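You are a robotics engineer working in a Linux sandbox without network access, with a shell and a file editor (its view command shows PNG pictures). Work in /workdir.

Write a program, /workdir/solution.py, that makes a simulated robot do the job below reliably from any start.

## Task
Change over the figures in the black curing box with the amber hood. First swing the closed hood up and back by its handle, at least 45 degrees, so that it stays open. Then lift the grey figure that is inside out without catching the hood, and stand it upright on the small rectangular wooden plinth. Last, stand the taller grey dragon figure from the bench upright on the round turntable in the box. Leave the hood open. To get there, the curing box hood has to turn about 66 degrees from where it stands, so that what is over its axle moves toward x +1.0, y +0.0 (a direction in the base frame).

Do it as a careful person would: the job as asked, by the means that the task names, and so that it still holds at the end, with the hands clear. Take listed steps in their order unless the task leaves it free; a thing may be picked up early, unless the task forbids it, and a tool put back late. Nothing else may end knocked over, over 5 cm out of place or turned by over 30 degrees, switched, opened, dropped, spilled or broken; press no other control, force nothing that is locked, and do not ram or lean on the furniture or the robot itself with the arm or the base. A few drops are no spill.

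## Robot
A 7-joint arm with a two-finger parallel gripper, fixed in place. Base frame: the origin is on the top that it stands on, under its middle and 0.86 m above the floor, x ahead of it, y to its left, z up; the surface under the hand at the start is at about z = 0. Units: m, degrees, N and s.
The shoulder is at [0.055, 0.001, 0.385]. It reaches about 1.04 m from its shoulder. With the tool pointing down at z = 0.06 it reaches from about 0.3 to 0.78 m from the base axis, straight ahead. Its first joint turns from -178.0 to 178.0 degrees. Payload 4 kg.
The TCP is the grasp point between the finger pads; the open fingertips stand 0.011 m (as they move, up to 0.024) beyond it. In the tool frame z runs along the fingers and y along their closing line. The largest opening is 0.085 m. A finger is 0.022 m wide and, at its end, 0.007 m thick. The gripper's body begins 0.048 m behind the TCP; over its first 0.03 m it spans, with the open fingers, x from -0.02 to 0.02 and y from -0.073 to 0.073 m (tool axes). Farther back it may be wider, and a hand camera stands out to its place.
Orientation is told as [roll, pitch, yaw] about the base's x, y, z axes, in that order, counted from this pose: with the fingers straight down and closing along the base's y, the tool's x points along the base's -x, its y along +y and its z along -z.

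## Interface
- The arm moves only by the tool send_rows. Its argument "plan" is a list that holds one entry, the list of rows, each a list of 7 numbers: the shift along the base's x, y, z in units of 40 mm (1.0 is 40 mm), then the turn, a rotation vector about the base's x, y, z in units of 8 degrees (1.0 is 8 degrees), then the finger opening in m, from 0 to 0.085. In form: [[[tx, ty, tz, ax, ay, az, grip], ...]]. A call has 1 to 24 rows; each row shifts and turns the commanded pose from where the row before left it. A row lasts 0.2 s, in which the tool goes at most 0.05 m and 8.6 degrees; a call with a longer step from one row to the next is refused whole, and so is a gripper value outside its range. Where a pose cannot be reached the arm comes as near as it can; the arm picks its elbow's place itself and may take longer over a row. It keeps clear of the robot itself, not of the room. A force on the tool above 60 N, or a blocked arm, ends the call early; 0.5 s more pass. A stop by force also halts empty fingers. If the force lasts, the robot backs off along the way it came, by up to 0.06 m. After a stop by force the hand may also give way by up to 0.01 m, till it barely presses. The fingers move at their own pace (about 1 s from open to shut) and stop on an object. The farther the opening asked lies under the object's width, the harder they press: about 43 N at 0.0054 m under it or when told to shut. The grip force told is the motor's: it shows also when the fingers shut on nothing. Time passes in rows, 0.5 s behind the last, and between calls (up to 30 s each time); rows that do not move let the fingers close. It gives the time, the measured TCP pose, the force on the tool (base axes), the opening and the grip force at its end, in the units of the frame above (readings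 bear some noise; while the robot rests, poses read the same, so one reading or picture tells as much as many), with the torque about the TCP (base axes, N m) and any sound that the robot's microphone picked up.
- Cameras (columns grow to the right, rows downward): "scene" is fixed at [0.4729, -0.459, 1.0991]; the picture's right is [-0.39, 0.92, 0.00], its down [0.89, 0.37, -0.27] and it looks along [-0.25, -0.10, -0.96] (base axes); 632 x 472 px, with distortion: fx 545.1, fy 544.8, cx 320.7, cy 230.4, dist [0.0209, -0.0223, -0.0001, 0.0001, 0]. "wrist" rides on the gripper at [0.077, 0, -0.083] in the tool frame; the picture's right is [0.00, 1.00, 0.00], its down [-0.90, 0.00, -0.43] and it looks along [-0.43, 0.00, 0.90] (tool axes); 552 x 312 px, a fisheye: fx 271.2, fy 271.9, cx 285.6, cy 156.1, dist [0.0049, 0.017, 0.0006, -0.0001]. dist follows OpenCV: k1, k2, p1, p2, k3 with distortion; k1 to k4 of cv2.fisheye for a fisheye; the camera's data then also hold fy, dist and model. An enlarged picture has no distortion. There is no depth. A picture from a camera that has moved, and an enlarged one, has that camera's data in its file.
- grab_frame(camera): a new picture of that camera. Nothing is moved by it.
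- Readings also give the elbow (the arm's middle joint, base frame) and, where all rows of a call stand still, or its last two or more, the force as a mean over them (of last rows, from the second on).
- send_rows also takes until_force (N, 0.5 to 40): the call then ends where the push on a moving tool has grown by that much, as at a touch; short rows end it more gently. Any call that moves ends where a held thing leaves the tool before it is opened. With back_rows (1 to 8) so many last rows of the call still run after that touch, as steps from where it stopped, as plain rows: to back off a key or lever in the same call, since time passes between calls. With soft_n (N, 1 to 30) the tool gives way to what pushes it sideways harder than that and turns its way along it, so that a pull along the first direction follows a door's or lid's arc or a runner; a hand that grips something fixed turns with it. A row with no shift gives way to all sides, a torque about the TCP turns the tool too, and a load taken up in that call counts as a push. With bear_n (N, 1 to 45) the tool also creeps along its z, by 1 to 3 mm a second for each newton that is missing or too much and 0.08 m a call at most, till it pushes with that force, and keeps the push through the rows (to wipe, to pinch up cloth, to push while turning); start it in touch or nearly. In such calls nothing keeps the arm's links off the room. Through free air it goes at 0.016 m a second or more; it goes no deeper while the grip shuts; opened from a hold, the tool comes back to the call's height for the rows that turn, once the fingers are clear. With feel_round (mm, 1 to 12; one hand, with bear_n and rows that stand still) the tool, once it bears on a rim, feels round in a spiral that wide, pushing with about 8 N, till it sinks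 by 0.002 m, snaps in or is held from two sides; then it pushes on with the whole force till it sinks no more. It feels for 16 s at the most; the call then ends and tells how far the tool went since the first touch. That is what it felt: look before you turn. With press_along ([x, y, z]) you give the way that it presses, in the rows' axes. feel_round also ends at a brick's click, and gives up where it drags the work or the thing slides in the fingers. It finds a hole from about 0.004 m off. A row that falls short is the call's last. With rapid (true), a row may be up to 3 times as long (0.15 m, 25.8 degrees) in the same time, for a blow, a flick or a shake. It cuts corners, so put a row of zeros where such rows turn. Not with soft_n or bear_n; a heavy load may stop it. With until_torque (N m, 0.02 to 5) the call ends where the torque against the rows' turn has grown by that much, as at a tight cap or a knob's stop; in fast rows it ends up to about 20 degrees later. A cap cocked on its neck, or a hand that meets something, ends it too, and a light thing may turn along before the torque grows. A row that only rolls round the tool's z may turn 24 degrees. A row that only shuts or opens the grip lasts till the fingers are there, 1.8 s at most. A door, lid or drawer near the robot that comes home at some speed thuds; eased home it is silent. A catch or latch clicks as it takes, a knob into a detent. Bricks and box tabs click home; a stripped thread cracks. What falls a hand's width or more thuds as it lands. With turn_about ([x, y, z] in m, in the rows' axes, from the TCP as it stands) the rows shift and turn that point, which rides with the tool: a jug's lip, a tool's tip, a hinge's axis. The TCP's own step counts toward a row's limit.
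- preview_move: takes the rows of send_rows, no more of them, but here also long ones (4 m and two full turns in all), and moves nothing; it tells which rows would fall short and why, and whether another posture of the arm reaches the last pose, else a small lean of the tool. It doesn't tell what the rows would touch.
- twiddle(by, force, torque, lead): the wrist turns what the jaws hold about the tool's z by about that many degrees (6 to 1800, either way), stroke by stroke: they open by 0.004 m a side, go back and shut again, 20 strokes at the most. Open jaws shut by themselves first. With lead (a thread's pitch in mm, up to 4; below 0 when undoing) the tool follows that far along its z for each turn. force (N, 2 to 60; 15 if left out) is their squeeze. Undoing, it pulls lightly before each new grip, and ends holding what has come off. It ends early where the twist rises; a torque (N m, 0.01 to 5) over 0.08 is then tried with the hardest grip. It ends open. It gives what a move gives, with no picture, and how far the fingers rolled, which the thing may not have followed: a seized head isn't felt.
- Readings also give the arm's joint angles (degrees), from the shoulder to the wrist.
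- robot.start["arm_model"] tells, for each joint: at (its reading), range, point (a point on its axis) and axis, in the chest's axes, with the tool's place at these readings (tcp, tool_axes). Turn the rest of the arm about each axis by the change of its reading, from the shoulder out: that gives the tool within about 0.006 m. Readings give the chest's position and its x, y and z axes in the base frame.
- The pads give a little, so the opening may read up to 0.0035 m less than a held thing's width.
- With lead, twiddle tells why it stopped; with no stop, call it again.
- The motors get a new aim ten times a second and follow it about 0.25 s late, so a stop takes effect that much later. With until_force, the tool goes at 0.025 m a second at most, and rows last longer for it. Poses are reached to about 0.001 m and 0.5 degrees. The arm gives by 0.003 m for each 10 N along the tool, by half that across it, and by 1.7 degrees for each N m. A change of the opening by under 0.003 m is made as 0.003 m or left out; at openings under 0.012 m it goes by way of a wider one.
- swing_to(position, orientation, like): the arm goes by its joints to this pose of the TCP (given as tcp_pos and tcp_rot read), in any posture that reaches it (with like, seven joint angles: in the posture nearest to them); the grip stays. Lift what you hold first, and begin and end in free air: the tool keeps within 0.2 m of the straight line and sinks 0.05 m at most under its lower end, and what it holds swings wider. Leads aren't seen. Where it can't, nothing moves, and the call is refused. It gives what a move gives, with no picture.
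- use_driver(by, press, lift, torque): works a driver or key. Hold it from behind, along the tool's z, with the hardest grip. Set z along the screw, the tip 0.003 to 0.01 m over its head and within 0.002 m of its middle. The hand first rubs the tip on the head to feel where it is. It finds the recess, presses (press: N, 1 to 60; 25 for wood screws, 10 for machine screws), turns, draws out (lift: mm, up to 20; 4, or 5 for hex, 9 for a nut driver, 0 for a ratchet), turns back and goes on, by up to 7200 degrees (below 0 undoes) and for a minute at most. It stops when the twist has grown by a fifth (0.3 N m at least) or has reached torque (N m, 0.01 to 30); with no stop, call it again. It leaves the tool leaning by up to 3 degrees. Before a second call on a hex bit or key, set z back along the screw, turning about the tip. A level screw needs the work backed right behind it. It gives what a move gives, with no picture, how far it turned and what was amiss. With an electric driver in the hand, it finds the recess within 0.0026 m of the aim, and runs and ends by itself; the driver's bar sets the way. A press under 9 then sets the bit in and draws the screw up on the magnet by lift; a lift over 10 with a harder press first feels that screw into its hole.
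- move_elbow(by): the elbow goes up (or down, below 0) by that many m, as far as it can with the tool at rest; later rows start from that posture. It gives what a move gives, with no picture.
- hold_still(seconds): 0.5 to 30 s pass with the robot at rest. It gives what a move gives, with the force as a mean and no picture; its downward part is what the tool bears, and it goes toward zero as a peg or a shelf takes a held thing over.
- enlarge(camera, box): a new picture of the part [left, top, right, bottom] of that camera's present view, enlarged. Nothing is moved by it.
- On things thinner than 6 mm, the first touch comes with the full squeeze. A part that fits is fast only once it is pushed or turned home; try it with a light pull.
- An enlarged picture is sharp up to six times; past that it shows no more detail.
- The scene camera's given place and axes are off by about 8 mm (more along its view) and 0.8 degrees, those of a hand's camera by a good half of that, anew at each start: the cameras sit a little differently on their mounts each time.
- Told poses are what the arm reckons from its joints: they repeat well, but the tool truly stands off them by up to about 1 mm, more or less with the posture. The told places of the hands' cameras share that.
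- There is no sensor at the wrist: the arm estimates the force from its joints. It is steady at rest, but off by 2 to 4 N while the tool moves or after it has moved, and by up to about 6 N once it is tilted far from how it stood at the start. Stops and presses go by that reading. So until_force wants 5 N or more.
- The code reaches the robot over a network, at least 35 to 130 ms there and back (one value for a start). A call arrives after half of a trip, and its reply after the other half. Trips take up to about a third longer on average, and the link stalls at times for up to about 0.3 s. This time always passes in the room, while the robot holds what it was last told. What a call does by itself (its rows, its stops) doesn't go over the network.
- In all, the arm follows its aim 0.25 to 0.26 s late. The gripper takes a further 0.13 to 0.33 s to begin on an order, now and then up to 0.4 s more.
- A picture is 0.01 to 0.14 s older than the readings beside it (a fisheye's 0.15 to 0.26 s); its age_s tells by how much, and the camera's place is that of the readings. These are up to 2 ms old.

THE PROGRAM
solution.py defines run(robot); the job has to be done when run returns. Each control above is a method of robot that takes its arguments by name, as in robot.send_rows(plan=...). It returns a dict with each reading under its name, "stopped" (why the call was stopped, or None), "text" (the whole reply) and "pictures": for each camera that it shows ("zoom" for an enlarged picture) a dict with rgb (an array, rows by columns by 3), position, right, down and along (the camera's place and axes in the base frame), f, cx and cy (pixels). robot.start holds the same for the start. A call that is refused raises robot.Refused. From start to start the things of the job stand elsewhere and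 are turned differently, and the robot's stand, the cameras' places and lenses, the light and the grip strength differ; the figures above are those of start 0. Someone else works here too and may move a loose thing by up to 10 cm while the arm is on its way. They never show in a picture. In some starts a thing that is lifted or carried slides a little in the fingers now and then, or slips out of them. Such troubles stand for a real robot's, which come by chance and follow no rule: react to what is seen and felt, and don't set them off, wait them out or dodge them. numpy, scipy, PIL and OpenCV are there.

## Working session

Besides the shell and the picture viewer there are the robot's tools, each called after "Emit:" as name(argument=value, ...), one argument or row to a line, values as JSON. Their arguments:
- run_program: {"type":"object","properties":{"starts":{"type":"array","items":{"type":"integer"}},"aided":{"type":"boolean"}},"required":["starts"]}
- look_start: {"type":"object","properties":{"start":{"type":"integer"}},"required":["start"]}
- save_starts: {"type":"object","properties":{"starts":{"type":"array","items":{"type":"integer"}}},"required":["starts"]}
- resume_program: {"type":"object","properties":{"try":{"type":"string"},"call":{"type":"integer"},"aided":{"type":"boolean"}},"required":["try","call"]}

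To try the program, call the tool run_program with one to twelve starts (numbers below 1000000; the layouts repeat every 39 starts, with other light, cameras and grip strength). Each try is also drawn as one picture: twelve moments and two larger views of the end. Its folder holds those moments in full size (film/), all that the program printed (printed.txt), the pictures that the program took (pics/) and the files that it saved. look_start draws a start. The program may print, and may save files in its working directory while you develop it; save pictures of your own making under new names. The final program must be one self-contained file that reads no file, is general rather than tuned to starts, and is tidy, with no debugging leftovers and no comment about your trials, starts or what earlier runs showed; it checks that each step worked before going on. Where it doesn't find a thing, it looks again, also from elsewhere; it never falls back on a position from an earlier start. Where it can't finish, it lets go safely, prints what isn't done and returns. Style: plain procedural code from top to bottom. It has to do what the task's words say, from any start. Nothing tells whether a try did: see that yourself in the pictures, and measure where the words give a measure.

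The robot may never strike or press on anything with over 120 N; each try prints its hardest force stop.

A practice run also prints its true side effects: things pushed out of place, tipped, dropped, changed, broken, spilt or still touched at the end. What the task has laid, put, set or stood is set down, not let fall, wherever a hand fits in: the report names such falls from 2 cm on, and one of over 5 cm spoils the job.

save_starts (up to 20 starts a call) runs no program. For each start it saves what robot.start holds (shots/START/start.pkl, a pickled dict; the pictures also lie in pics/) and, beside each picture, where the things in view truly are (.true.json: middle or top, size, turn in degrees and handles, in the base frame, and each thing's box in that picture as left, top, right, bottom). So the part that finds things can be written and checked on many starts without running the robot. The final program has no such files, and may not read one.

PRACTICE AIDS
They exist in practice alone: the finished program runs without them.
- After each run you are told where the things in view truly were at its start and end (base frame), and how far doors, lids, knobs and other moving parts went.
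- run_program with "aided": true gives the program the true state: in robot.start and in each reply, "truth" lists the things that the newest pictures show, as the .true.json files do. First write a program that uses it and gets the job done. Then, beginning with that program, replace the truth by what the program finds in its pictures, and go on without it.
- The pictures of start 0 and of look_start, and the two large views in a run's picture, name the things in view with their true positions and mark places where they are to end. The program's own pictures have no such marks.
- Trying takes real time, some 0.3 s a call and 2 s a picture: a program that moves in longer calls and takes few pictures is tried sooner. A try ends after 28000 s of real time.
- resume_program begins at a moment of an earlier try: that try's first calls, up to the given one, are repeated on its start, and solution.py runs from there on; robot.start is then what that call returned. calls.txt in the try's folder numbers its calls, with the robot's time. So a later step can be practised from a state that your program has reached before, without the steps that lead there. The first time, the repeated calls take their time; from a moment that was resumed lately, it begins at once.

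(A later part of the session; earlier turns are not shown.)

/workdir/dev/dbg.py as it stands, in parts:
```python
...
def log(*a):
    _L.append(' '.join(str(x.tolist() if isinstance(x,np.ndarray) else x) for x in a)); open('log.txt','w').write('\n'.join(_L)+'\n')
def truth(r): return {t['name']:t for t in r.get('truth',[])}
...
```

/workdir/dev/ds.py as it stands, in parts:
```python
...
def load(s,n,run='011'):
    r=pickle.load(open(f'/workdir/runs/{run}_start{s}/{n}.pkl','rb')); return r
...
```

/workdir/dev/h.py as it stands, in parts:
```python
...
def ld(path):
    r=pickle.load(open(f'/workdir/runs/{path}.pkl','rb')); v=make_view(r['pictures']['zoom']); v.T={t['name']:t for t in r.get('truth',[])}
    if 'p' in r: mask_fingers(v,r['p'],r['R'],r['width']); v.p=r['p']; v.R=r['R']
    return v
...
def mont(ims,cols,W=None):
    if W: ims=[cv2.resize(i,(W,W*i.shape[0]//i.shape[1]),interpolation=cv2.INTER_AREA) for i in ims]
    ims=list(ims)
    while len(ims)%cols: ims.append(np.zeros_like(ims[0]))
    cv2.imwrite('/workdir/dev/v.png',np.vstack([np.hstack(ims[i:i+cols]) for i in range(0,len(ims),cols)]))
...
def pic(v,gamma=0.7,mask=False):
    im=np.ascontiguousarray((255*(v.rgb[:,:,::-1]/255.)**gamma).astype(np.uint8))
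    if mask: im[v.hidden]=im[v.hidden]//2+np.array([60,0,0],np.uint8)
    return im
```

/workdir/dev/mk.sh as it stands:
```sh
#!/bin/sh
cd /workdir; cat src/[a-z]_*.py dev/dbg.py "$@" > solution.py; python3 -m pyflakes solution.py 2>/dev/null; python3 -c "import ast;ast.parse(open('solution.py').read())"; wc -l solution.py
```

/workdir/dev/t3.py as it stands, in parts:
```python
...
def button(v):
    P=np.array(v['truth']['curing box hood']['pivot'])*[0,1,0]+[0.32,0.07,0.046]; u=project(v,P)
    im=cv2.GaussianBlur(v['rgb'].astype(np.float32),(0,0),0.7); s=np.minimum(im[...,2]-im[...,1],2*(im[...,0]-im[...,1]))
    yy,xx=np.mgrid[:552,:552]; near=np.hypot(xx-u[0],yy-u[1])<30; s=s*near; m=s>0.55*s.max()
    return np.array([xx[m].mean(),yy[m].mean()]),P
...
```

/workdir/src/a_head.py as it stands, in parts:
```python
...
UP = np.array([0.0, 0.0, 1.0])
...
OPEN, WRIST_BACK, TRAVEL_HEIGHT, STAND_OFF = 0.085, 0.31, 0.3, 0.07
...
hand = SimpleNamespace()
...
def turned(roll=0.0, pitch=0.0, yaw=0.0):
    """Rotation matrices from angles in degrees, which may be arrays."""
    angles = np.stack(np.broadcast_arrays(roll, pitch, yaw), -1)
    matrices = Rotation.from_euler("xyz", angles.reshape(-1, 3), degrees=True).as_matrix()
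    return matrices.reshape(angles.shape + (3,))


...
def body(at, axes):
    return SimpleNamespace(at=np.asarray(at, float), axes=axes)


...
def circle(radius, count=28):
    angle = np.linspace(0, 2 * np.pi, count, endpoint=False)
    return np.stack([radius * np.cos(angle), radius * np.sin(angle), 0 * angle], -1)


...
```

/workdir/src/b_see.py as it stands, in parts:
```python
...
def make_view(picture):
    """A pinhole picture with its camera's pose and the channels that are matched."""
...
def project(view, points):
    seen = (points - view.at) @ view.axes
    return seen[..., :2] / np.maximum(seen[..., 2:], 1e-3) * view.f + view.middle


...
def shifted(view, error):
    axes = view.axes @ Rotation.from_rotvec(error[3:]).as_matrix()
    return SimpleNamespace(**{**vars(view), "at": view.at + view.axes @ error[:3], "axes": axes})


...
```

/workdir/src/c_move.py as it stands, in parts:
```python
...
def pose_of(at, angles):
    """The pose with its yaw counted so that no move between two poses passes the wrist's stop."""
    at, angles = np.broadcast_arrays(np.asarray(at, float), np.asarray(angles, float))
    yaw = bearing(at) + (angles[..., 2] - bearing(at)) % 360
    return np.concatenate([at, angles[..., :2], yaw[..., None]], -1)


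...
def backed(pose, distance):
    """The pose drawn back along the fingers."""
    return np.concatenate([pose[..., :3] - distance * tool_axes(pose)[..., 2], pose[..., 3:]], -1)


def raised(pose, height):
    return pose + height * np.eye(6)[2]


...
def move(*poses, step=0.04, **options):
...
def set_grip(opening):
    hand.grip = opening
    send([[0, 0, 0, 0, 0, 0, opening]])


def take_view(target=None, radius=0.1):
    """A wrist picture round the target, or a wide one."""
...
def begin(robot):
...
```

```bash
cd /workdir; for s in 2 5 9 33; do echo == $s; grep -v "^    z[0-9]* call [0-9]* t [0-9.]*$" runs/016_start$s/log.txt | grep -v "^plinth \[\|^jug\|^pregrip" | cut -c1-150; done
```

```text
== 2
box [0.465, -0.69, -0.48] 0.89 [-1.0, -2.0, 2.0, -1.0, 11.0, 1.0]
hood 0.2 0.77
hood 73.5 0.63
fit dragon False [0.081, -0.737, 288.45] 1.41 0.83
fit robot figure False [0.463, -0.717, -3.0] 0.83 0.77
grasp [0.46, -0.716, 0.097, 0.0, -45.0, -16.0] [1.52, 1.55] [1.52]
  !elbow [-0.003, -0.413, 0.4349] [-97.4, 83.9, -66.9, 52.8, 35.8, 41.0, -128.1]
  !elbow [0.0539, -0.4211, 0.388] [-89.5, 90.4, -68.2, 40.5, 36.6, 42.8, -124.5]
  !elbow [0.0539, -0.4211, 0.388] [-89.5, 90.4, -68.2, 40.7, 36.6, 42.7, -124.6]
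  !elbow [0.0539, -0.4211, 0.388] [-89.5, 90.4, -68.2, 40.7, 36.6, 42.7, -124.6]
closed 0.0161 43.5
  !elbow [0.053, -0.4208, 0.3979] [-89.7, 89.0, -67.9, 41.2, 36.1, 43.3, -125.3]
  !elbow [0.053, -0.4208, 0.3979] [-89.7, 89.0, -67.9, 41.3, 36.1, 43.2, -125.3]
    z021 call 73 t 103.7 r [0.463, -0.717, 0.098] yaw -16.0 tilt 0 foot 0.062 d [0.082, -0.737, 0.053] yaw -74.0 tilt 0 foot 0.0
at [0.459, -0.717, 0.111, -0.2, -44.9, -15.5] 0.0161 44
way 0.031 [0.21, -0.67, 0.0] [0.08, -0.617, 0.089, -0.2, -44.9, -50.5] top 0.112 worst 0.0
  !elbow [-0.1379, -0.3711, 0.4081] [-116.8, 87.7, -69.8, 63.4, 37.6, 43.5, -117.1]
  !elbow [-0.1379, -0.3711, 0.4081] [-116.8, 87.7, -69.8, 63.4, 37.6, 43.5, -117.1]
    z022 call 77 t 108.7 r [0.248, -0.68, 0.09] yaw -16.0 tilt 0 foot 0.054 d [0.082, -0.737, 0.053] yaw -74.0 tilt 0 foot 0.0
at [0.245, -0.679, 0.103, -0.2, -44.9, -15.5] 0.0161 44
held [-40.0, 0.0, 6.0, 1.0, 35.0] 0.57
plinth now [123.0, -82.0, 0.0] 0.03
way 0.015 [0.08, -0.62, 0.03] [0.099, -0.631, 0.099, 10.02, -63.268, -60.5] top 0.099 worst 0.0
  !stop 79 stopped in row 7: the held thing left the tool; the commanded pose is now the measured one [0.1872, -0.6513, 0.0969] [1.3, 3.3, 3.6]
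  !elbow [-0.1881, -0.339, 0.4049] [-124.9, 88.0, -70.3, 69.6, 38.8, 43.9, -114.8]
STOP stopped in row 7: the held thing left the tool; the commande
  !elbow [-0.1881, -0.339, 0.4049] [-124.9, 88.0, -70.3, 69.5, 38.8, 43.9, -114.7]
    z023 call 81 t 112.5 r [0.23, -0.669, 0.036] yaw -16.0 tilt 0 foot 0.0 d [0.082, -0.737, 0.053] yaw -74.0 tilt 0 foot 0.0
at [0.187, -0.651, 0.097, -0.2, -44.9, -15.5] 0.0 35
  !elbow [-0.1881, -0.339, 0.4049] [-124.9, 88.0, -70.3, 69.5, 38.8, 43.9, -114.7]
  !elbow [-0.219, -0.3111, 0.4361] [-130.6, 83.8, -72.8, 71.8, 36.8, 49.2, -113.9]
fit robot figure False [0.23, -0.669, 347.7] 1.34 0.77
fit robot figure False [0.228, -0.669, 345.0] 1.39 0.75
grasp [0.225, -0.668, 0.049, 0.0, -38.0, -16.0] [0.31, 0.33] [0.31]
last look 0.69
  !elbow [-0.121, -0.3789, 0.4159] [-114.4, 86.5, -60.3, 63.1, 34.9, 41.2, -116.5]
  !elbow [-0.1209, -0.3789, 0.4171] [-114.4, 86.4, -60.3, 63.2, 34.9, 41.1, -116.6]
  !elbow [-0.1212, -0.378, 0.418] [-114.4, 86.2, -60.2, 63.3, 34.8, 41.0, -116.6]
closed 0.0161 44.4
  !elbow [-0.1211, -0.377, 0.428] [-114.5, 84.9, -60.2, 63.8, 34.2, 41.5, -117.1]
  !elbow [-0.1211, -0.377, 0.428] [-114.5, 84.9, -60.2, 63.8, 34.2, 41.6, -117.1]
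    z036 call 125 t 160.5 r [0.229, -0.67, 0.048] yaw -16.0 tilt 0 foot 0.012 d [0.082, -0.737, 0.053] yaw -74.0 tilt 0 foot 0.0
at [0.226, -0.669, 0.062, 0.0, -38.0, -15.9] 0.0161 44
held [4.0, -3.0, -1.0, -8.0, -11.0] 0.61
plinth now [129.0, -90.0, 0.0] 0.09
way 0.016 [0.08, -0.62, 0.02] [0.086, -0.623, 0.093, 4.6, -25.15, -15.9] top 0.118 worst 0.01
    z037 call 129 t 166.2 r [0.086, -0.622, 0.079] yaw -13.0 tilt 14 foot 0.034 d [0.082, -0.737, 0.053] yaw -74.0 tilt 0 foot 0.0
at [0.085, -0.623, 0.093, 4.7, -25.1, -16.0] 0.0161 44
held [1.0, -0.0, -0.0, -1.0, 1.0] 0.48
plinth now [0.0, 0.0, 0.0] 0.75
touch 4 0.0161
fit robot figure False [0.083, -0.622, 340.8] 1.3 0.72
fit dragon False [0.081, -0.737, 293.55] 1.34 0.77
grasp [0.079, -0.735, 0.082, 0.0, -32.0, -56.0] [1.42, 1.47] [1.42]
last look 0.68
closed 0.0315 43.6
    z050 call 174 t 218.9 r [0.084, -0.622, 0.061] yaw -19.0 tilt 0 foot 0.025 d [0.083, -0.746, 0.067] yaw -51.0 tilt 1 foot 0.013
at [0.079, -0.735, 0.096, 0.1, -31.9, -56.4] 0.0315 43
held [3.0, -9.0, 1.0, -5.0, -1.0] 0.6
way 0.029 [0.08, -0.75, 0.01] [0.46, -0.688, 0.144, 2.436, -27.549, -36.4] top 0.144 worst 0.02
    z051 call 178 t 224.4 d [0.288, -0.72, 0.106] yaw -30.0 tilt 6 foot 0.05
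at [0.282, -0.714, 0.136, 2.3, -27.3, -36.3] 0.0315 43
way 0.014 [0.46, -0.69, 0.05] [0.46, -0.688, 0.144, 2.3, -27.3, -36.3] top 0.144 worst 0.0
    z052 call 182 t 229.3 d [0.466, -0.695, 0.114] yaw -30.0 tilt 5 foot 0.058
at [0.46, -0.688, 0.144, 2.4, -27.7, -36.2] 0.0315 43
touch 3 0.0315
fit dragon False [0.464, -0.693, -24.0] 0.86 0.72
end 264.1
== 5
box [0.463, -0.64, -0.25] 0.91 [-3.0, -3.0, -8.0, 8.0, -1.0, 1.0]
hood 0.0 0.8
hood 73.5 0.49
fit dragon False [0.151, -0.822, 6.45] 1.46 0.83
fit robot figure False [0.471, -0.62, 268.5] 0.83 0.72
grasp [0.468, -0.62, 0.097, 0.0, -38.0, -4.0] [1.41, 1.42] [1.41]
closed 0.0629 40.4
    z021 call 73 t 97.0 r [0.476, -0.62, 0.098] yaw -92.0 tilt 0 foot 0.062 d [0.153, -0.822, 0.053] yaw 5.0 tilt 0 foot 0.0
at [0.468, -0.62, 0.111, -0.7, -37.9, -3.8] 0.0629 41
way 0.028 [0.47, -0.62, 0.06] [0.107, -0.723, 0.088, -0.7, -37.9, -18.8] top 0.111 worst 0.0
    z022 call 77 t 101.1 r [0.283, -0.677, 0.091] yaw -107.0 tilt 0 foot 0.055 d [0.153, -0.822, 0.053] yaw 5.0 tilt 0 foot 0.0
at [0.276, -0.675, 0.104, -0.5, -37.9, -18.8] 0.0629 40
way 0.013 [0.28, -0.68, 0.05] [0.107, -0.723, 0.088, -0.5, -37.9, -18.8] top 0.103 worst 0.0
    z023 call 81 t 105.8 r [0.114, -0.724, 0.075] yaw -107.0 tilt 3 foot 0.037 d [0.153, -0.822, 0.053] yaw 5.0 tilt 0 foot 0.0
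at [0.108, -0.722, 0.088, -0.5, -37.9, -18.8] 0.0629 40
held [-11.0, 12.0, 0.0, 14.0, 11.0] 0.5
plinth now [-0.0, -0.0, 0.0] 0.75
way 0.004 [0.11, -0.72, 0.02] [0.109, -0.723, 0.092, -16.323, -51.463, -23.8] top 0.096 worst 0.0
    z024 call 85 t 110.0 r [0.116, -0.731, 0.081] yaw -124.0 tilt 14 foot 0.036 d [0.153, -0.822, 0.053] yaw 5.0 tilt 0 foot 0.0
at [0.109, -0.724, 0.091, -16.5, -51.5, -23.7] 0.0629 39
held [13.0, -15.0, 11.0, -16.0, -26.0] 0.55
plinth now [0.0, -2.0, 0.0] 0.66
way 0.005 [0.12, -0.74, 0.05] [0.115, -0.72, 0.083, -11.226, -21.062, -23.7] top 0.092 worst 0.0
    z025 call 89 t 114.4 r [0.116, -0.723, 0.069] yaw -116.0 tilt 21 foot 0.022 d [0.153, -0.822, 0.053] yaw 5.0 tilt 0 foot 0.0
at [0.115, -0.72, 0.083, -11.1, -20.8, -23.7] 0.0629 40
held [-17.0, 11.0, 3.0, 18.0, 35.0] 0.48
plinth now [-1.0, -1.0, 0.0] 0.69
way 0.007 [0.09, -0.71, 0.04] [0.108, -0.714, 0.086, -19.223, -59.164, -38.7] top 0.097 worst 0.0
  !elbow [-0.247, -0.2861, 0.3481] [-135.8, 95.8, -67.6, 92.5, -17.8, -19.3, -62.6]
  !elbow [-0.247, -0.2861, 0.3481] [-135.8, 95.9, -67.6, 92.6, -17.8, -19.4, -62.6]
    z026 call 93 t 119.8 r [0.114, -0.724, 0.077] yaw -142.0 tilt 21 foot 0.03 d [0.153, -0.822, 0.053] yaw 5.0 tilt 0 foot 0.0
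at [0.108, -0.714, 0.086, -18.9, -59.2, -39.0] 0.0629 40
held [-3.0, 17.0, 3.0, 8.0, -6.0] 0.56
plinth now [0.0, -2.0, 0.0] 0.78
way 0.001 [0.11, -0.71, 0.04] [0.111, -0.73, 0.087, -22.14, -59.208, -39.0] top 0.088 worst 0.0
  !elbow [-0.236, -0.2951, 0.335] [-133.9, 97.7, -69.6, 91.5, -16.1, -24.0, -63.1]
  !elbow [-0.2369, -0.294, 0.3341] [-133.9, 97.7, -69.7, 91.6, -16.0, -24.1, -63.1]
    z027 call 97 t 122.8 r [0.116, -0.741, 0.078] yaw -145.0 tilt 22 foot 0.03 d [0.153, -0.822, 0.053] yaw 5.0 tilt 0 foot 0.0
at [0.111, -0.73, 0.087, -21.8, -59.4, -39.3] 0.0629 41
held [2.0, -27.0, 6.0, -32.0, 9.0] 0.62
plinth now [-2.0, -2.0, 0.0] 0.8
way 0.008 [0.11, -0.72, 0.02] [0.107, -0.723, 0.085, 7.046, -40.305, -39.3] top 0.112 worst 0.0
    z028 call 101 t 127.8 r [0.114, -0.726, 0.073] yaw -122.0 tilt 7 foot 0.032 d [0.153, -0.822, 0.053] yaw 5.0 tilt 0 foot 0.0
at [0.106, -0.723, 0.085, 6.7, -40.3, -39.1] 0.0629 40
held [26.0, -14.0, 8.0, -14.0, -23.0] 0.49
plinth now [0.0, -2.0, 0.0] 0.71
touch 15 0.0629
touch 15 0.0629
fit robot figure False [0.111, -0.727, 236.25] 1.38 0.79
fit dragon False [0.151, -0.822, 13.95] 1.31 0.76
  !preview would fall short: row 9 (row 9: joint 7 at its end (1 is at the shoulder); short by 0.014 m and 0.0 degrees; another posture of the arm rea
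  !preview would fall short: row 4, 5, 6, 7, 8, 9 (row 4: joint 7 at its end (1 is at the shoulder); short by 0.125 m and 14.0 degrees; another postur
grasp [0.152, -0.819, 0.082, 0.0, -32.0, 260.0] [4.93, 5.06] [5.14]
last look 0.77
closed 0.0469 35.2
    z041 call 151 t 187.3 r [0.114, -0.728, 0.061] yaw -123.0 tilt 0 foot 0.025 d [0.163, -0.826, 0.069] yaw 6.0 tilt 6 foot 0.013
at [0.152, -0.82, 0.096, 0.1, -32.1, 260.0] 0.0469 35
held [12.0, -9.0, 3.0, -8.0, -5.0] 0.71
way 0.077 [0.21, -0.55, 0.0] [0.465, -0.647, 0.143, -6.385, -24.44, 5.0] top 0.152 worst 0.06
    z042 call 155 t 192.7 r [0.114, -0.728, 0.061] yaw -123.0 tilt 0 foot 0.025 d [0.206, -0.582, 0.071] yaw 6.0 tilt 6 foot 0.014
at [0.194, -0.576, 0.098, 0.1, -32.1, 260.0] 0.0469 35
held [-0.0, 0.0, 1.0, 0.0, 1.0] 0.78
way 0.053 [0.21, -0.55, 0.0] [0.465, -0.648, 0.142, -5.479, -24.341, -0.0] top 0.142 worst 0.02
    z043 call 161 t 207.4 d [0.338, -0.582, 0.1] yaw 81.0 tilt 27 foot 0.038
at [0.334, -0.599, 0.141, -5.4, -24.5, -0.1] 0.0122 42
way 0.011 [0.46, -0.64, 0.05] [0.465, -0.648, 0.142, -5.4, -24.5, -0.1] top 0.142 worst 0.0
    z044 call 165 t 211.2 d [0.444, -0.632, 0.106] yaw 93.0 tilt 38 foot 0.041
at [0.462, -0.648, 0.14, -5.5, -24.6, -0.2] 0.0119 42
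touch 13 0.0119
touch 13 0.0119
fit dragon False [0.43, -0.617, 19.2] 0.78 0.63
grasp [0.427, -0.618, 0.13, 0.0, -32.0, 8.0] [0.17, 0.28] [0.17]
closed 0.0313 41.0
    z053 call 200 t 254.4 d [0.433, -0.62, 0.115] yaw 14.0 tilt 0 foot 0.062
at [0.427, -0.618, 0.145, 0.1, -31.5, 7.9] 0.0313 42
way 0.004 [0.43, -0.62, 0.06] [0.46, -0.641, 0.145, 0.1, -31.5, -2.1] top 0.145 worst 0.0
    z054 call 204 t 257.1 d [0.464, -0.644, 0.115] yaw 4.0 tilt 0 foot 0.062
at [0.459, -0.641, 0.144, 0.0, -31.8, -1.9] 0.0313 42
touch 0 0.0313
fit dragon False [0.464, -0.645, 6.45] 0.79 0.6
end 289.7
== 9
box [0.467, -0.689, 0.0] 0.93 [-1.0, 1.0, -1.0, -1.0, 6.0, -5.0]
hood 0.3 0.77
hood 72.6 0.63
fit dragon False [0.252, -0.59, 155.55] 1.48 0.82
fit robot figure False [0.467, -0.693, 368.25] 0.82 0.71
grasp [0.464, -0.692, 0.097, 0.0, -38.0, -12.0] [2.03, 2.21] [2.03]
  !elbow [0.0818, -0.4191, 0.4159] [-85.8, 86.5, -61.6, 39.4, 34.3, 48.4, -126.2]
  !elbow [0.0818, -0.4191, 0.4159] [-85.8, 86.5, -61.6, 39.5, 34.3, 48.4, -126.3]
  !elbow [0.0789, -0.4189, 0.418] [-86.2, 86.3, -61.5, 40.4, 34.3, 47.4, -126.2]
closed 0.0166 36.3
  !elbow [0.0791, -0.418, 0.427] [-86.2, 85.1, -61.3, 40.6, 33.8, 48.2, -126.7]
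  !elbow [0.0791, -0.418, 0.427] [-86.2, 85.1, -61.3, 40.6, 33.8, 48.2, -126.7]
    z021 call 73 t 104.6 r [0.463, -0.692, 0.097] yaw -11.0 tilt 0 foot 0.061 d [0.251, -0.591, 0.053] yaw 154.0 tilt 0 foot 0.0
at [0.464, -0.692, 0.112, -0.4, -38.2, -11.7] 0.0166 36
way 0.047 [0.14, -0.67, 0.0] [-0.002, -0.52, 0.09, -0.4, -38.2, -11.7] top 0.14 worst 0.13
    z022 call 77 t 109.4 r [0.226, -0.678, 0.125] yaw -12.0 tilt 3 foot 0.087 d [0.251, -0.591, 0.053] yaw 154.0 tilt 0 foot 0.0
at [0.227, -0.678, 0.14, -0.4, -38.2, -11.7] 0.0158 35
held [-23.0, -28.0, 16.0, -46.0, 30.0] 0.51
plinth now [-110.0, -110.0, 0.0] 0.0
way 0.059 [-0.01, -0.45, 0.0] [-0.008, -0.518, 0.095, 46.843, -37.778, 98.3] top 0.144 worst 0.13
    z023 call 81 t 115.2 r [0.069, -0.488, 0.079] yaw -12.0 tilt 3 foot 0.041 d [0.251, -0.591, 0.053] yaw 154.0 tilt 0 foot 0.0
at [0.07, -0.488, 0.094, 0.1, -38.1, -12.1] 0.0158 36
held [23.0, 28.0, -13.0, 46.0, -27.0] 0.79
plinth now [56.0, -6.0, 0.0] 0.37
way 0.006 [0.07, -0.49, 0.05] [0.003, -0.522, 0.087, 1.76, -31.556, -12.1] top 0.09 worst 0.0
    z024 call 85 t 119.5 r [0.0, -0.521, 0.072] yaw -11.0 tilt 9 foot 0.03 d [0.251, -0.591, 0.053] yaw 154.0 tilt 0 foot 0.0
at [0.003, -0.522, 0.088, 1.7, -31.6, -12.0] 0.0158 36
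held [5.0, 0.0, -2.0, -0.0, -2.0] 0.56
plinth now [2.0, -1.0, 0.0] 0.76
touch 4 0.0158
fit robot figure False [0.001, -0.521, 347.25] 1.36 0.7
fit dragon False [0.253, -0.59, 153.75] 1.53 0.86
grasp [0.25, -0.59, 0.082, 0.0, -32.0, -4.0] [1.14, 1.15] [1.14]
last look 0.72
closed 0.0187 35.5
    z037 call 130 t 174.5 d [0.259, -0.583, 0.067] yaw 153.0 tilt 3 foot 0.013
at [0.25, -0.589, 0.095, -0.1, -32.3, -3.7] 0.0187 36
held [7.0, 9.0, 5.0, 2.0, -2.0] 0.64
way 0.02 [0.26, -0.58, 0.02] [0.459, -0.693, 0.14, -2.425, -30.799, -18.7] top 0.14 worst 0.0
    z038 call 134 t 179.7 d [0.372, -0.64, 0.11] yaw 137.0 tilt 4 foot 0.054
at [0.362, -0.642, 0.139, -2.4, -30.6, -18.6] 0.0187 36
way 0.008 [0.37, -0.64, 0.06] [0.459, -0.693, 0.14, -2.4, -30.6, -18.6] top 0.14 worst 0.0
    z039 call 138 t 183.5 d [0.468, -0.69, 0.112] yaw 137.0 tilt 4 foot 0.057
at [0.459, -0.692, 0.141, -2.4, -30.6, -18.6] 0.0187 36
touch 6 0.0187
touch 6 0.0187
fit dragon False [0.528, -0.772, 162.75] 0.66 0.44
fit dragon True [0.528, -0.751, 93.45, 245.4] 0.67 0.4
fit dragon False [0.539, -0.773, 85.95] 0.53 0.37
fit dragon True [0.519, -0.803, 68.25, 150.9] 0.54 0.29
fit dragon False [0.476, -0.68, 120.0] 0.61 0.37
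fit dragon True [0.476, -0.693, 298.8, 275.4] 0.62 0.55
fit dragon False [0.313, -0.742, 328.5] 0.31 0.06
fit dragon True [0.292, -0.69, 242.7, 2.1] 0.48 0.28
fit dragon False [0.409, -0.484, 133.5] 0.53 0.31
fit dragon True [0.405, -0.535, 90.0, 96.0] 0.73 0.25
fit dragon False [0.401, -0.861, 195.75] 0.48 0.3
fit dragon True [0.257, -0.875, 94.05, 162.0] 0.67 0.4
fit dragon False [0.257, -0.879, 64.8] 0.43 0.22
fit dragon True [0.243, -0.845, 262.5, 36.0] 0.69 0.52
end 271.3
== 33
box [0.465, -0.639, -0.57] 0.92 [2.0, -1.0, -7.0, 5.0, -5.0, 2.0]
hood 0.3 0.66
hood 73.4 0.57
fit dragon False [0.192, -0.847, 82.95] 1.33 0.73
fit robot figure False [0.48, -0.623, 205.95] 0.76 0.6
grasp [0.477, -0.623, 0.097, 0.0, -38.0, 8.0] [1.67, 1.79] [1.67]
closed 0.016 30.8
    z021 call 73 t 98.0 r [0.479, -0.623, 0.097] yaw -172.0 tilt 0 foot 0.061 d [0.192, -0.847, 0.053] yaw 82.0 tilt 0 foot 0.0
at [0.476, -0.623, 0.111, 0.3, -37.7, 7.9] 0.016 31
way 0.029 [0.48, -0.62, 0.06] [0.084, -0.568, 0.089, 0.1, -37.8, 7.9] top 0.112 worst 0.0
    z022 call 77 t 101.9 r [0.27, -0.593, 0.091] yaw -172.0 tilt 0 foot 0.054 d [0.192, -0.847, 0.053] yaw 82.0 tilt 0 foot 0.0
at [0.267, -0.594, 0.104, 0.3, -37.7, 7.4] 0.016 31
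held [-35.0, 4.0, 16.0, -1.0, 51.0] 0.55
plinth now [126.0, 61.0, 0.0] 0.03
way 0.019 [0.09, -0.57, 0.04] [0.089, -0.582, 0.094, -5.968, -62.525, -52.6] top 0.107 worst 0.02
    z023 call 82 t 110.1 r [0.092, -0.59, 0.083] yaw 124.0 tilt 25 foot 0.036 d [0.192, -0.847, 0.053] yaw 82.0 tilt 0 foot 0.0
at [0.088, -0.582, 0.094, -6.3, -62.7, -52.2] 0.016 31
held [-4.0, -13.0, -1.0, -8.0, -2.0] 0.78
plinth now [3.0, -5.0, 0.0] 0.61
way 0.001 [0.08, -0.58, 0.05] [0.092, -0.569, 0.092, -6.3, -62.7, -52.2] top 0.092 worst 0.0
    z024 call 86 t 112.9 r [0.096, -0.577, 0.082] yaw 124.0 tilt 25 foot 0.034 d [0.192, -0.847, 0.053] yaw 82.0 tilt 0 foot 0.0
at [0.092, -0.569, 0.092, -6.3, -62.7, -52.2] 0.016 31
held [-9.0, 7.0, 6.0, 5.0, 10.0] 0.79
plinth now [3.0, -1.0, 0.0] 0.81
way 0.001 [0.09, -0.57, 0.04] [0.101, -0.576, 0.091, -5.951, -64.31, -52.2] top 0.091 worst 0.0
    z025 call 90 t 115.6 r [0.105, -0.583, 0.08] yaw 123.0 tilt 27 foot 0.032 d [0.192, -0.847, 0.053] yaw 82.0 tilt 0 foot 0.0
at [0.101, -0.575, 0.091, -5.9, -64.1, -52.6] 0.016 30
held [-0.0, -5.0, -3.0, -1.0, -2.0] 0.82
plinth now [3.0, -15.0, 0.0] 0.53
touch 2 0.016
fit robot figure False [0.122, -0.608, 103.8] 1.45 0.76
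grasp [0.12, -0.605, 0.074, 0.0, -38.0, -64.0] [0.46, 0.65] [0.46]
last look 0.7
closed 0.016 30.3
    z035 call 126 t 161.2 r [0.121, -0.608, 0.074] yaw 116.0 tilt 0 foot 0.037 d [0.192, -0.847, 0.053] yaw 82.0 tilt 0 foot 0.0
at [0.12, -0.605, 0.088, 0.4, -38.1, -64.3] 0.016 31
held [2.0, 1.0, 4.0, 7.0, 3.0] 0.69
plinth now [3.0, -31.0, 0.0] 0.49
way 0.005 [0.12, -0.61, 0.04] [0.08, -0.561, 0.085, 0.464, -45.917, -59.3] top 0.089 worst 0.0
    z036 call 130 t 164.8 r [0.082, -0.566, 0.072] yaw 121.0 tilt 7 foot 0.032 d [0.192, -0.847, 0.053] yaw 82.0 tilt 0 foot 0.0
at [0.08, -0.562, 0.085, 0.4, -45.9, -59.3] 0.016 31
held [2.0, -5.0, -4.0, -20.0, -4.0] 0.61
plinth now [4.0, -2.0, 0.0] 0.86
way 0.003 [0.09, -0.57, 0.04] [0.082, -0.574, 0.094, 7.629, -26.759, -59.3] top 0.098 worst 0.0
    z037 call 134 t 168.7 r [0.083, -0.573, 0.08] yaw 126.0 tilt 13 foot 0.035 d [0.192, -0.847, 0.053] yaw 82.0 tilt 0 foot 0.0
at [0.082, -0.574, 0.094, 7.5, -26.9, -59.2] 0.016 31
held [1.0, -1.0, 7.0, -8.0, -5.0] 0.51
plinth now [3.0, -0.0, 0.0] 0.8
way 0.001 [0.09, -0.57, 0.05] [0.084, -0.578, 0.087, 7.518, -17.609, -59.2] top 0.087 worst 0.0
    z038 call 138 t 171.7 r [0.084, -0.575, 0.073] yaw 126.0 tilt 22 foot 0.025 d [0.192, -0.847, 0.053] yaw 82.0 tilt 0 foot 0.0
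at [0.084, -0.578, 0.086, 7.5, -17.5, -59.2] 0.016 30
held [-0.0, 0.0, -0.0, -0.0, -2.0] 0.52
plinth now [3.0, -1.0, 0.0] 0.86
touch 13 0.016
touch 13 0.016
fit robot figure False [0.079, -0.566, 113.25] 1.44 0.8
fit dragon False [0.192, -0.847, 83.55] 1.33 0.73
grasp [0.19, -0.844, 0.082, 0.0, -39.0, -60.0] [1.88, 1.97] [1.88]
last look 0.74
  !elbow [0.193, -0.3971, 0.4321] [-70.4, 82.9, 55.2, 47.3, -98.5, 50.2, -109.7]
  !elbow [0.193, -0.3971, 0.4321] [-70.4, 82.9, 55.2, 47.3, -98.6, 50.1, -109.7]
  !elbow [0.193, -0.3971, 0.4321] [-70.4, 82.9, 55.2, 47.3, -98.5, 50.1, -109.7]
closed 0.0189 30.7
  !elbow [0.194, -0.3951, 0.4419] [-70.2, 81.5, 55.4, 47.9, -97.5, 50.9, -110.4]
  !elbow [0.194, -0.3951, 0.4419] [-70.2, 81.5, 55.4, 47.8, -97.5, 50.9, -110.4]
    z051 call 184 t 226.1 d [0.202, -0.848, 0.073] yaw 98.0 tilt 6 foot 0.017
at [0.191, -0.844, 0.096, -0.3, -39.0, -59.9] 0.0185 31
held [20.0, -4.0, 9.0, -7.0, -10.0] 0.63
way 0.032 [0.21, -0.77, 0.0] [0.458, -0.644, 0.137, -6.447, -27.997, -34.9] top 0.139 worst 0.0
  !stop 186 stopped in row 9: the held thing left the tool; the commanded pose is now the measured one [0.1925, -0.7747, 0.0933] [-0.6, -1.0, 2.4]
STOP stopped in row 9: the held thing left the tool; the commande
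    z052 call 188 t 229.9 d [0.212, -0.8, 0.057] yaw 100.0 tilt 10 foot -0.002
at [0.193, -0.774, 0.093, 0.0, -39.1, -60.1] 0.0056 29
held [-7.0, -22.0, -10.0, -10.0, 16.0] 0.63
way 0.038 [0.29, -0.7, 0.0] [0.444, -0.644, 0.147, 13.769, -26.849, -40.1] top 0.147 worst 0.0
  !stop 190 stopped in row 8: the held thing left the tool; the commanded pose is now the measured one [0.2466, -0.7052, 0.1432] [-0.9, -1.1, 0.8]
STOP stopped in row 8: the held thing left the tool; the commande
    z053 call 192 t 233.7 d [0.196, -0.705, 0.053] yaw 105.0 tilt 0 foot 0.0
at [0.247, -0.706, 0.143, -0.1, -39.2, -60.1] 0.0 25
fit dragon False [0.195, -0.704, 104.55] 1.06 0.63
fit dragon False [0.196, -0.704, 105.45] 1.41 0.8
grasp [0.194, -0.702, 0.083, 0.0, -25.0, -36.0] [2.0, 2.0] [2.0]
last look 0.65
  !stop 233 stopped in row 1: the held thing left the tool; the commanded pose is now the measured one [0.1943, -0.7029, 0.0838] [-1.3, -0.9, 2.0]
closed 0.0179 8.4
    z066 call 236 t 283.6 d [0.212, -0.705, 0.065] yaw 116.0 tilt 2 foot 0.011
at [0.194, -0.703, 0.098, 0.1, -25.2, -36.5] 0.0112 31
held [21.0, 0.0, 1.0, -2.0, -6.0] 0.63
way 0.021 [0.22, -0.7, 0.01] [0.452, -0.641, 0.147, -2.568, -19.136, -36.5] top 0.147 worst 0.0
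    z067 call 240 t 288.1 d [0.35, -0.672, 0.104] yaw 115.0 tilt 6 foot 0.047
at [0.336, -0.671, 0.139, -2.6, -19.1, -36.3] 0.0108 31
way 0.009 [0.46, -0.64, 0.05] [0.452, -0.641, 0.147, -2.6, -19.1, -36.3] top 0.147 worst 0.0
    z068 call 244 t 291.6 d [0.466, -0.641, 0.112] yaw 115.0 tilt 6 foot 0.056
at [0.452, -0.64, 0.147, -2.6, -19.1, -36.3] 0.0108 31
touch 5 0.0108
touch 5 0.0108
fit dragon False [0.476, -0.634, 99.45] 0.83 0.53
end 324.4
```

```bash
cd /workdir
python3 - <<'E'
import json,glob
for s in range(39):
    T={}
    for f in glob.glob(f'/workdir/shots/{s}/**/*.true.json',recursive=True)+glob.glob(f'/workdir/pics/*start{s}_*.true.json'):
        d=json.load(open(f)); d=d if isinstance(d,list) else d.get('things',d)
        for t in d: T[t['name']]=t
    g=lambda n:(T[n]['centre'][:2],T[n]['yaw']) if n in T else None
    print(s,T.get('curing box hood',{}).get('pivot',[0,0])[1],g('raw dragon casting'),g('statue plinth'))
E
```

```text
0 -0.69 ([0.278, -0.399], 126.0) ([0.018, -0.703], 2.0)
1 -0.64 ([0.185, -0.478], -42.0) ([0.061, -0.551], -75.0)
2 -0.69 ([0.082, -0.737], -74.0) ([0.083, -0.619], 14.0)
3 -0.64 ([0.135, -0.591], 70.0) ([0.182, -0.767], -56.0)
4 -0.64 ([0.26, -0.5], 160.0) ([0.048, -0.518], -76.0)
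5 -0.64 ([0.153, -0.822], 5.0) ([0.11, -0.724], -178.0)
6 -0.64 ([0.258, -0.459], 101.0) ([0.05, -0.57], -93.0)
7 -0.64 ([0.187, -0.496], 1.0) ([0.034, -0.499], -25.0)
8 -0.69 ([0.179, -0.789], -16.0) ([0.03, -0.674], -90.0)
9 -0.69 ([0.251, -0.591], 154.0) ([-0.001, -0.521], 175.0)
10 -0.64 ([0.203, -0.623], -107.0) ([0.022, -0.612], -43.0)
11 -0.64 ([0.101, -0.705], 96.0) ([0.095, -0.563], 86.0)
12 -0.69 ([0.278, -0.504], -72.0) ([0.218, -0.672], -157.0)
13 -0.64 ([0.039, -0.508], -153.0) ([0.1, -0.795], -122.0)
14 -0.69 ([0.024, -0.481], -151.0) ([0.061, -0.654], 160.0)
15 -0.64 ([0.292, -0.37], 156.0) ([0.214, -0.689], -11.0)
16 -0.69 ([0.084, -0.529], 159.0) ([0.008, -0.71], 99.0)
17 -0.69 ([0.056, -0.621], 36.0) ([0.22, -0.692], -27.0)
18 -0.64 ([0.177, -0.784], 170.0) ([0.016, -0.691], 21.0)
19 -0.64 ([0.007, -0.704], 66.0) ([0.124, -0.55], 141.0)
20 -0.64 ([0.19, -0.568], 24.0) ([0.051, -0.643], -34.0)
21 -0.69 ([0.042, -0.678], -23.0) ([0.206, -0.631], 145.0)
22 -0.69 ([0.129, -0.564], 1.0) ([0.183, -0.692], 126.0)
23 -0.64 ([0.031, -0.644], -122.0) ([0.189, -0.533], 142.0)
24 -0.64 ([0.199, -0.544], -129.0) ([0.0, -0.611], 148.0)
25 -0.64 ([0.21, -0.579], -29.0) ([0.104, -0.738], 78.0)
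26 -0.69 ([-0.006, -0.524], 144.0) ([0.185, -0.64], 168.0)
27 -0.69 ([0.07, -0.529], 27.0) ([0.207, -0.707], -155.0)
28 -0.64 ([0.183, -0.528], -176.0) ([0.078, -0.621], 95.0)
29 -0.69 ([0.116, -0.7], 16.0) ([0.039, -0.59], 104.0)
30 -0.64 ([0.19, -0.527], -146.0) ([0.042, -0.505], -90.0)
31 -0.64 ([0.157, -0.59], 170.0) ([0.044, -0.529], -178.0)
32 -0.69 ([0.15, -0.521], 170.0) ([0.095, -0.732], -142.0)
33 -0.64 ([0.192, -0.847], 82.0) ([0.086, -0.567], -89.0)
34 -0.64 ([0.13, -0.687], -76.0) ([0.049, -0.572], -174.0)
35 -0.64 ([-0.006, -0.351], 64.0) ([0.107, -0.78], -29.0)
36 -0.64 ([0.044, -0.757], 10.0) ([0.167, -0.864], -103.0)
37 -0.64 ([0.29, -0.428], -58.0) ([0.008, -0.657], -90.0)
38 -0.64 ([0.012, -0.418], 46.0) ([0.127, -0.687], 1.0)
```

```bash
cd /workdir; ls runs/008_start2 | head -80 | tr '\n' ' '; cat dev/e5.py | head -60
```

```text
calls.txt film film.png pics printed.txt solution.py td0.pkl td100.pkl td120.pkl td140.pkl td160.pkl td180.pkl td20.pkl td200.pkl td220.pkl td240.pkl td260.pkl td280.pkl td300.pkl td320.pkl td340.pkl td40.pkl td60.pkl td80.pkl thd0.pkl thd100.pkl thd120.pkl thd140.pkl thd160.pkl thd180.pkl thd20.pkl thd200.pkl thd220.pkl thd240.pkl thd260.pkl thd280.pkl thd300.pkl thd320.pkl thd340.pkl thd40.pkl thd60.pkl thd80.pkl wd0.pkl wd100.pkl wd120.pkl wd140.pkl wd160.pkl wd180.pkl wd20.pkl wd200.pkl wd220.pkl wd240.pkl wd260.pkl wd280.pkl wd300.pkl wd320.pkl wd340.pkl wd40.pkl wd60.pkl wd80.pkl whd0.pkl whd100.pkl whd120.pkl whd140.pkl whd160.pkl whd180.pkl whd20.pkl whd200.pkl whd220.pkl whd240.pkl whd260.pkl whd280.pkl whd300.pkl whd320.pkl whd340.pkl whd40.pkl whd60.pkl whd80.pkl zd0.pkl zd100.pkl def tr(name):
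    r=st.r.grab_frame(camera='wrist'); t=truth(r).get(name); return t
def wrap(a): return (a+180)%360-180
def sweep(name,zg,tilt,spot,rels,tag):
    k=0
    for rel in rels:
      for attempt in range(4):
        t=tr(name); d=np.array(t['centre'])
        if t['tilt']>20: print('fell'); return
        want=-15+wrap(t['yaw']-rel+15); az=np.clip(want,-62,35)
        R=tool(az,tilt); P=np.array([d[0],d[1],zg+t['foot_top_z'][0]])-0.005*R[:,2]
        quiet(P-0.07*R[:,2],R)
        if az==want: keep(f't{tag}{rel}',truth(shot(f'{tag}{rel}',d,70)))
        r=quiet(P,R,step=0.015); t0=tr(name)
        r=grip(0.0); w0=r['width']
        r=quiet(st.p+[0,0,0.04],R,step=0.015); r1=shot(f'h{tag}{rel}',st.p-[0,0,zg/2],110); t1=truth(r1).get(name); keep(f'th{tag}{rel}',(t1,r))
        print('rel',round(wrap(t['yaw']-az)),'touched' if t0['centre']!=t['centre'] else '','w',w0,r['width'],'-> rel',round(wrap(t1['yaw']-az)),'tilt',t1['tilt'],'shift(mm, along/across)',np.round(1000*Rot.from_euler('z',-az,degrees=True).apply(np.array(t1['centre'])-d-[0,0,0.04])))
        nxt=rel+(rels[1]-rels[0] if az==want else 0)
        az2=np.clip(az+wrap(nxt-15-t1['yaw']),-62,35); R=tool(az2,tilt)
        quiet([spot[0],spot[1],zg+0.03],R); quiet([spot[0],spot[1],zg-0.01],R,step=0.005,until_force=6)
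        grip(0.085); quiet(st.p-0.07*R[:,2],R,step=0.02)
        if az==want: break
def run(robot):
    init(robot)
    quiet([0.08,-0.62,0.25],tool(-60,30))
    name='raw dragon casting'
    t=tr(name); d=np.array(t['centre']); R=tool(-70,30); P=np.array([d[0],d[1],0.08])-0.005*R[:,2]
    quiet(P-0.07*R[:,2],R); quiet(P,R,step=0.015); grip(0); quiet(P+[0,0,0.05],R); R=tool(-15,30)
    quiet([0.2,-0.57,0.13],R); quiet([0.2,-0.57,0.07],R,step=0.005,until_force=6); grip(0.085); quiet(st.p-0.07*R[:,2],R,step=0.02)
    sweep(name,0.078,30,(0.2,-0.57),list(range(0,360,20)),'d')
```

```bash
cd /workdir/dev; cat > t15.py <<'E'
from h import *
ims=[]
for rel in (0,40,80,140,180,220,260,320):
    r=pickle.load(open(f'/workdir/runs/008_start2/zd{rel}.pkl','rb')); t=pickle.load(open(f'/workdir/runs/008_start2/td{rel}.pkl','rb'))['raw dragon casting']
    v=make_view(r if 'rgb' in r else r['pictures']['zoom']); v=shifted(v,np.array([-1.0,-2.0,2.0,-1.0,11.0,1.0])/1000)
    b=body(np.r_[t['centre'][:2],0],turned(yaw=t['yaw']))
    im=pic(v,0.6)
    for z in range(0,111,10):
        u=project(v,b.at+z/1000*UP).astype(int); cv2.circle(im,tuple(u),2,(0,255,0),-1)
        if z%20==0: cv2.putText(im,str(z),tuple(u+[4,4]),0,0.45,(0,255,255),1)
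    cv2.putText(im,f'rel {rel}',(5,20),0,0.7,(0,0,255),2)
    ims.append(cv2.rotate(im,cv2.ROTATE_180) if 0 else im)
print(ims[0].shape)
mont(ims,4,480)
E
python3 t15.py
```

```text
(552, 552, 3)
```

View /workdir/dev/v.png

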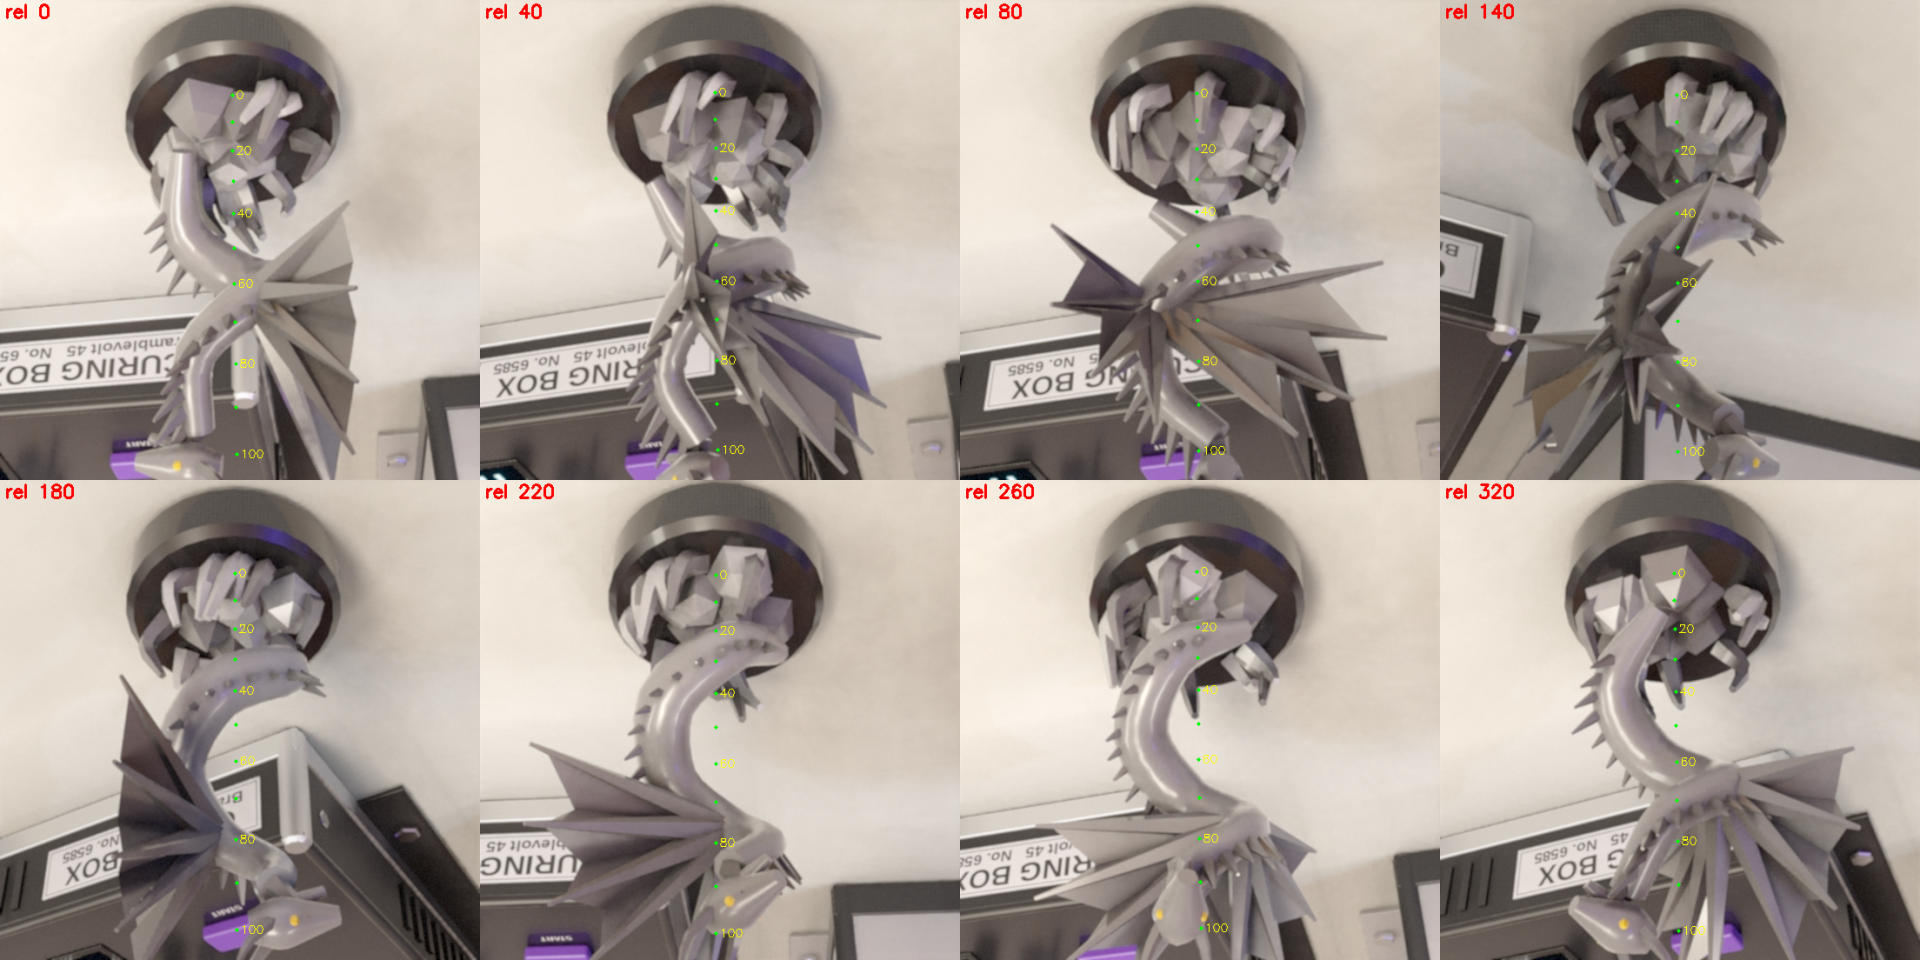

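```bash
cd /workdir; cat > dev/g1.py <<'E'

# ---- grasp experiment
NAME='raw dragon casting'
def wrap(a): return (a+180)%360-180
def tr(pic=False):
    if pic: take_view(); return truth(hand.robot.last).get(NAME)
    return truth(hand.robot.grab_frame(camera='wrist')).get(NAME)
def rel_state(t):
    az=hand.pose[5]; d=turned(yaw=-az)@(np.array(t['centre'])-hand.pose[:3])
    return np.r_[np.round(1000*d),round(wrap(t['yaw']-az)),t['tilt'],round(1000*hand.width,1)]
def experiment(rel,h,lean,dx,dy,nxt,spot,t):
    for attempt in range(5):
        if t is None or t['tilt']>20: log('FELL',t); return None
        want=-10+wrap(t['yaw']-rel+10); az=float(np.clip(want,-55,35)); real=az==want
        hh,ll,ox,oy=(h,lean,dx,dy) if real else (0.078,32,0,0)
        grip=np.r_[t['centre'][:2],hh]+turned(yaw=t['yaw'])@[ox/1000,oy/1000,0]
        g=backed(pose_of(grip,[0,-ll,az]),0.005)
        hand.grip=OPEN
        move(backed(g,0.07)); move(g,step=0.015)
        t0=tr(real); n0=hand.robot.n; s0=rel_state(t0); touched=t0['centre']!=t['centre']
        set_grip(0.0); w0=hand.width
        stops=[move(raised(g,0.014),step=0.007)]
        t1=tr(real); s1=rel_state(t1); s2=s1
        if real and t1['tilt']<25 and hand.width>0.004:
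            up=raised(g,0.02); E=np.eye(6)
            stops.append(move(up+0.06*E[0],up-0.04*E[0]+25*E[5],up+0.05*E[1],up-0.05*E[1]-15*E[5],raised(up,0.04),up,step=0.035))
            t1=tr(True); s2=rel_state(t1)
        if real: log('EXP',rel,h,lean,dx,dy,'z',n0,'TOUCH' if touched else '','w0',round(w0*1000,1),'lift',(s1-np.r_[s0[:5],0]).round(1),'shake',(s2-np.r_[s1[:5],0]).round(1),'STOP' if any(stops) else '')
        if t1['tilt']<25 and hand.width>0.004:
            az2=float(np.clip(az+wrap((nxt if real else rel)-10-t1['yaw']),-55,35))
            e=backed(pose_of(np.r_[spot,hh+0.012]+turned(yaw=az2-az)@np.r_[grip[:2]-t1['centre'][:2],0],[0,-ll,az2]),0.005)
            move(e)
        else: move(raised(g,0.005),step=0.01)
        move(raised(hand.pose,-0.03),step=0.005,until_force=6)
        set_grip(OPEN); move(backed(hand.pose,0.07),step=0.02)
        t=tr()
        if real: return t
def _run(robot):
    begin(robot)
    spot=np.array([0.12,-0.58])
    move(pose_of([0.05,-0.58,0.3],[0,-15,-10]))
    t=tr()
    for k,e in enumerate(EXPS):
        t=experiment(*e,EXPS[min(k+1,len(EXPS)-1)][0],spot,t)
        if t is None: return
E
cat > /tmp/x.py <<'E'
EXPS=[(rel,h,32,0,0) for rel in list(range(60,-300,-20)) for h in (0.078,0.087,0.069,0.06)]
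E
dev/mk.sh dev/g1.py /tmp/x.py
```

```text
1100 solution.py
```

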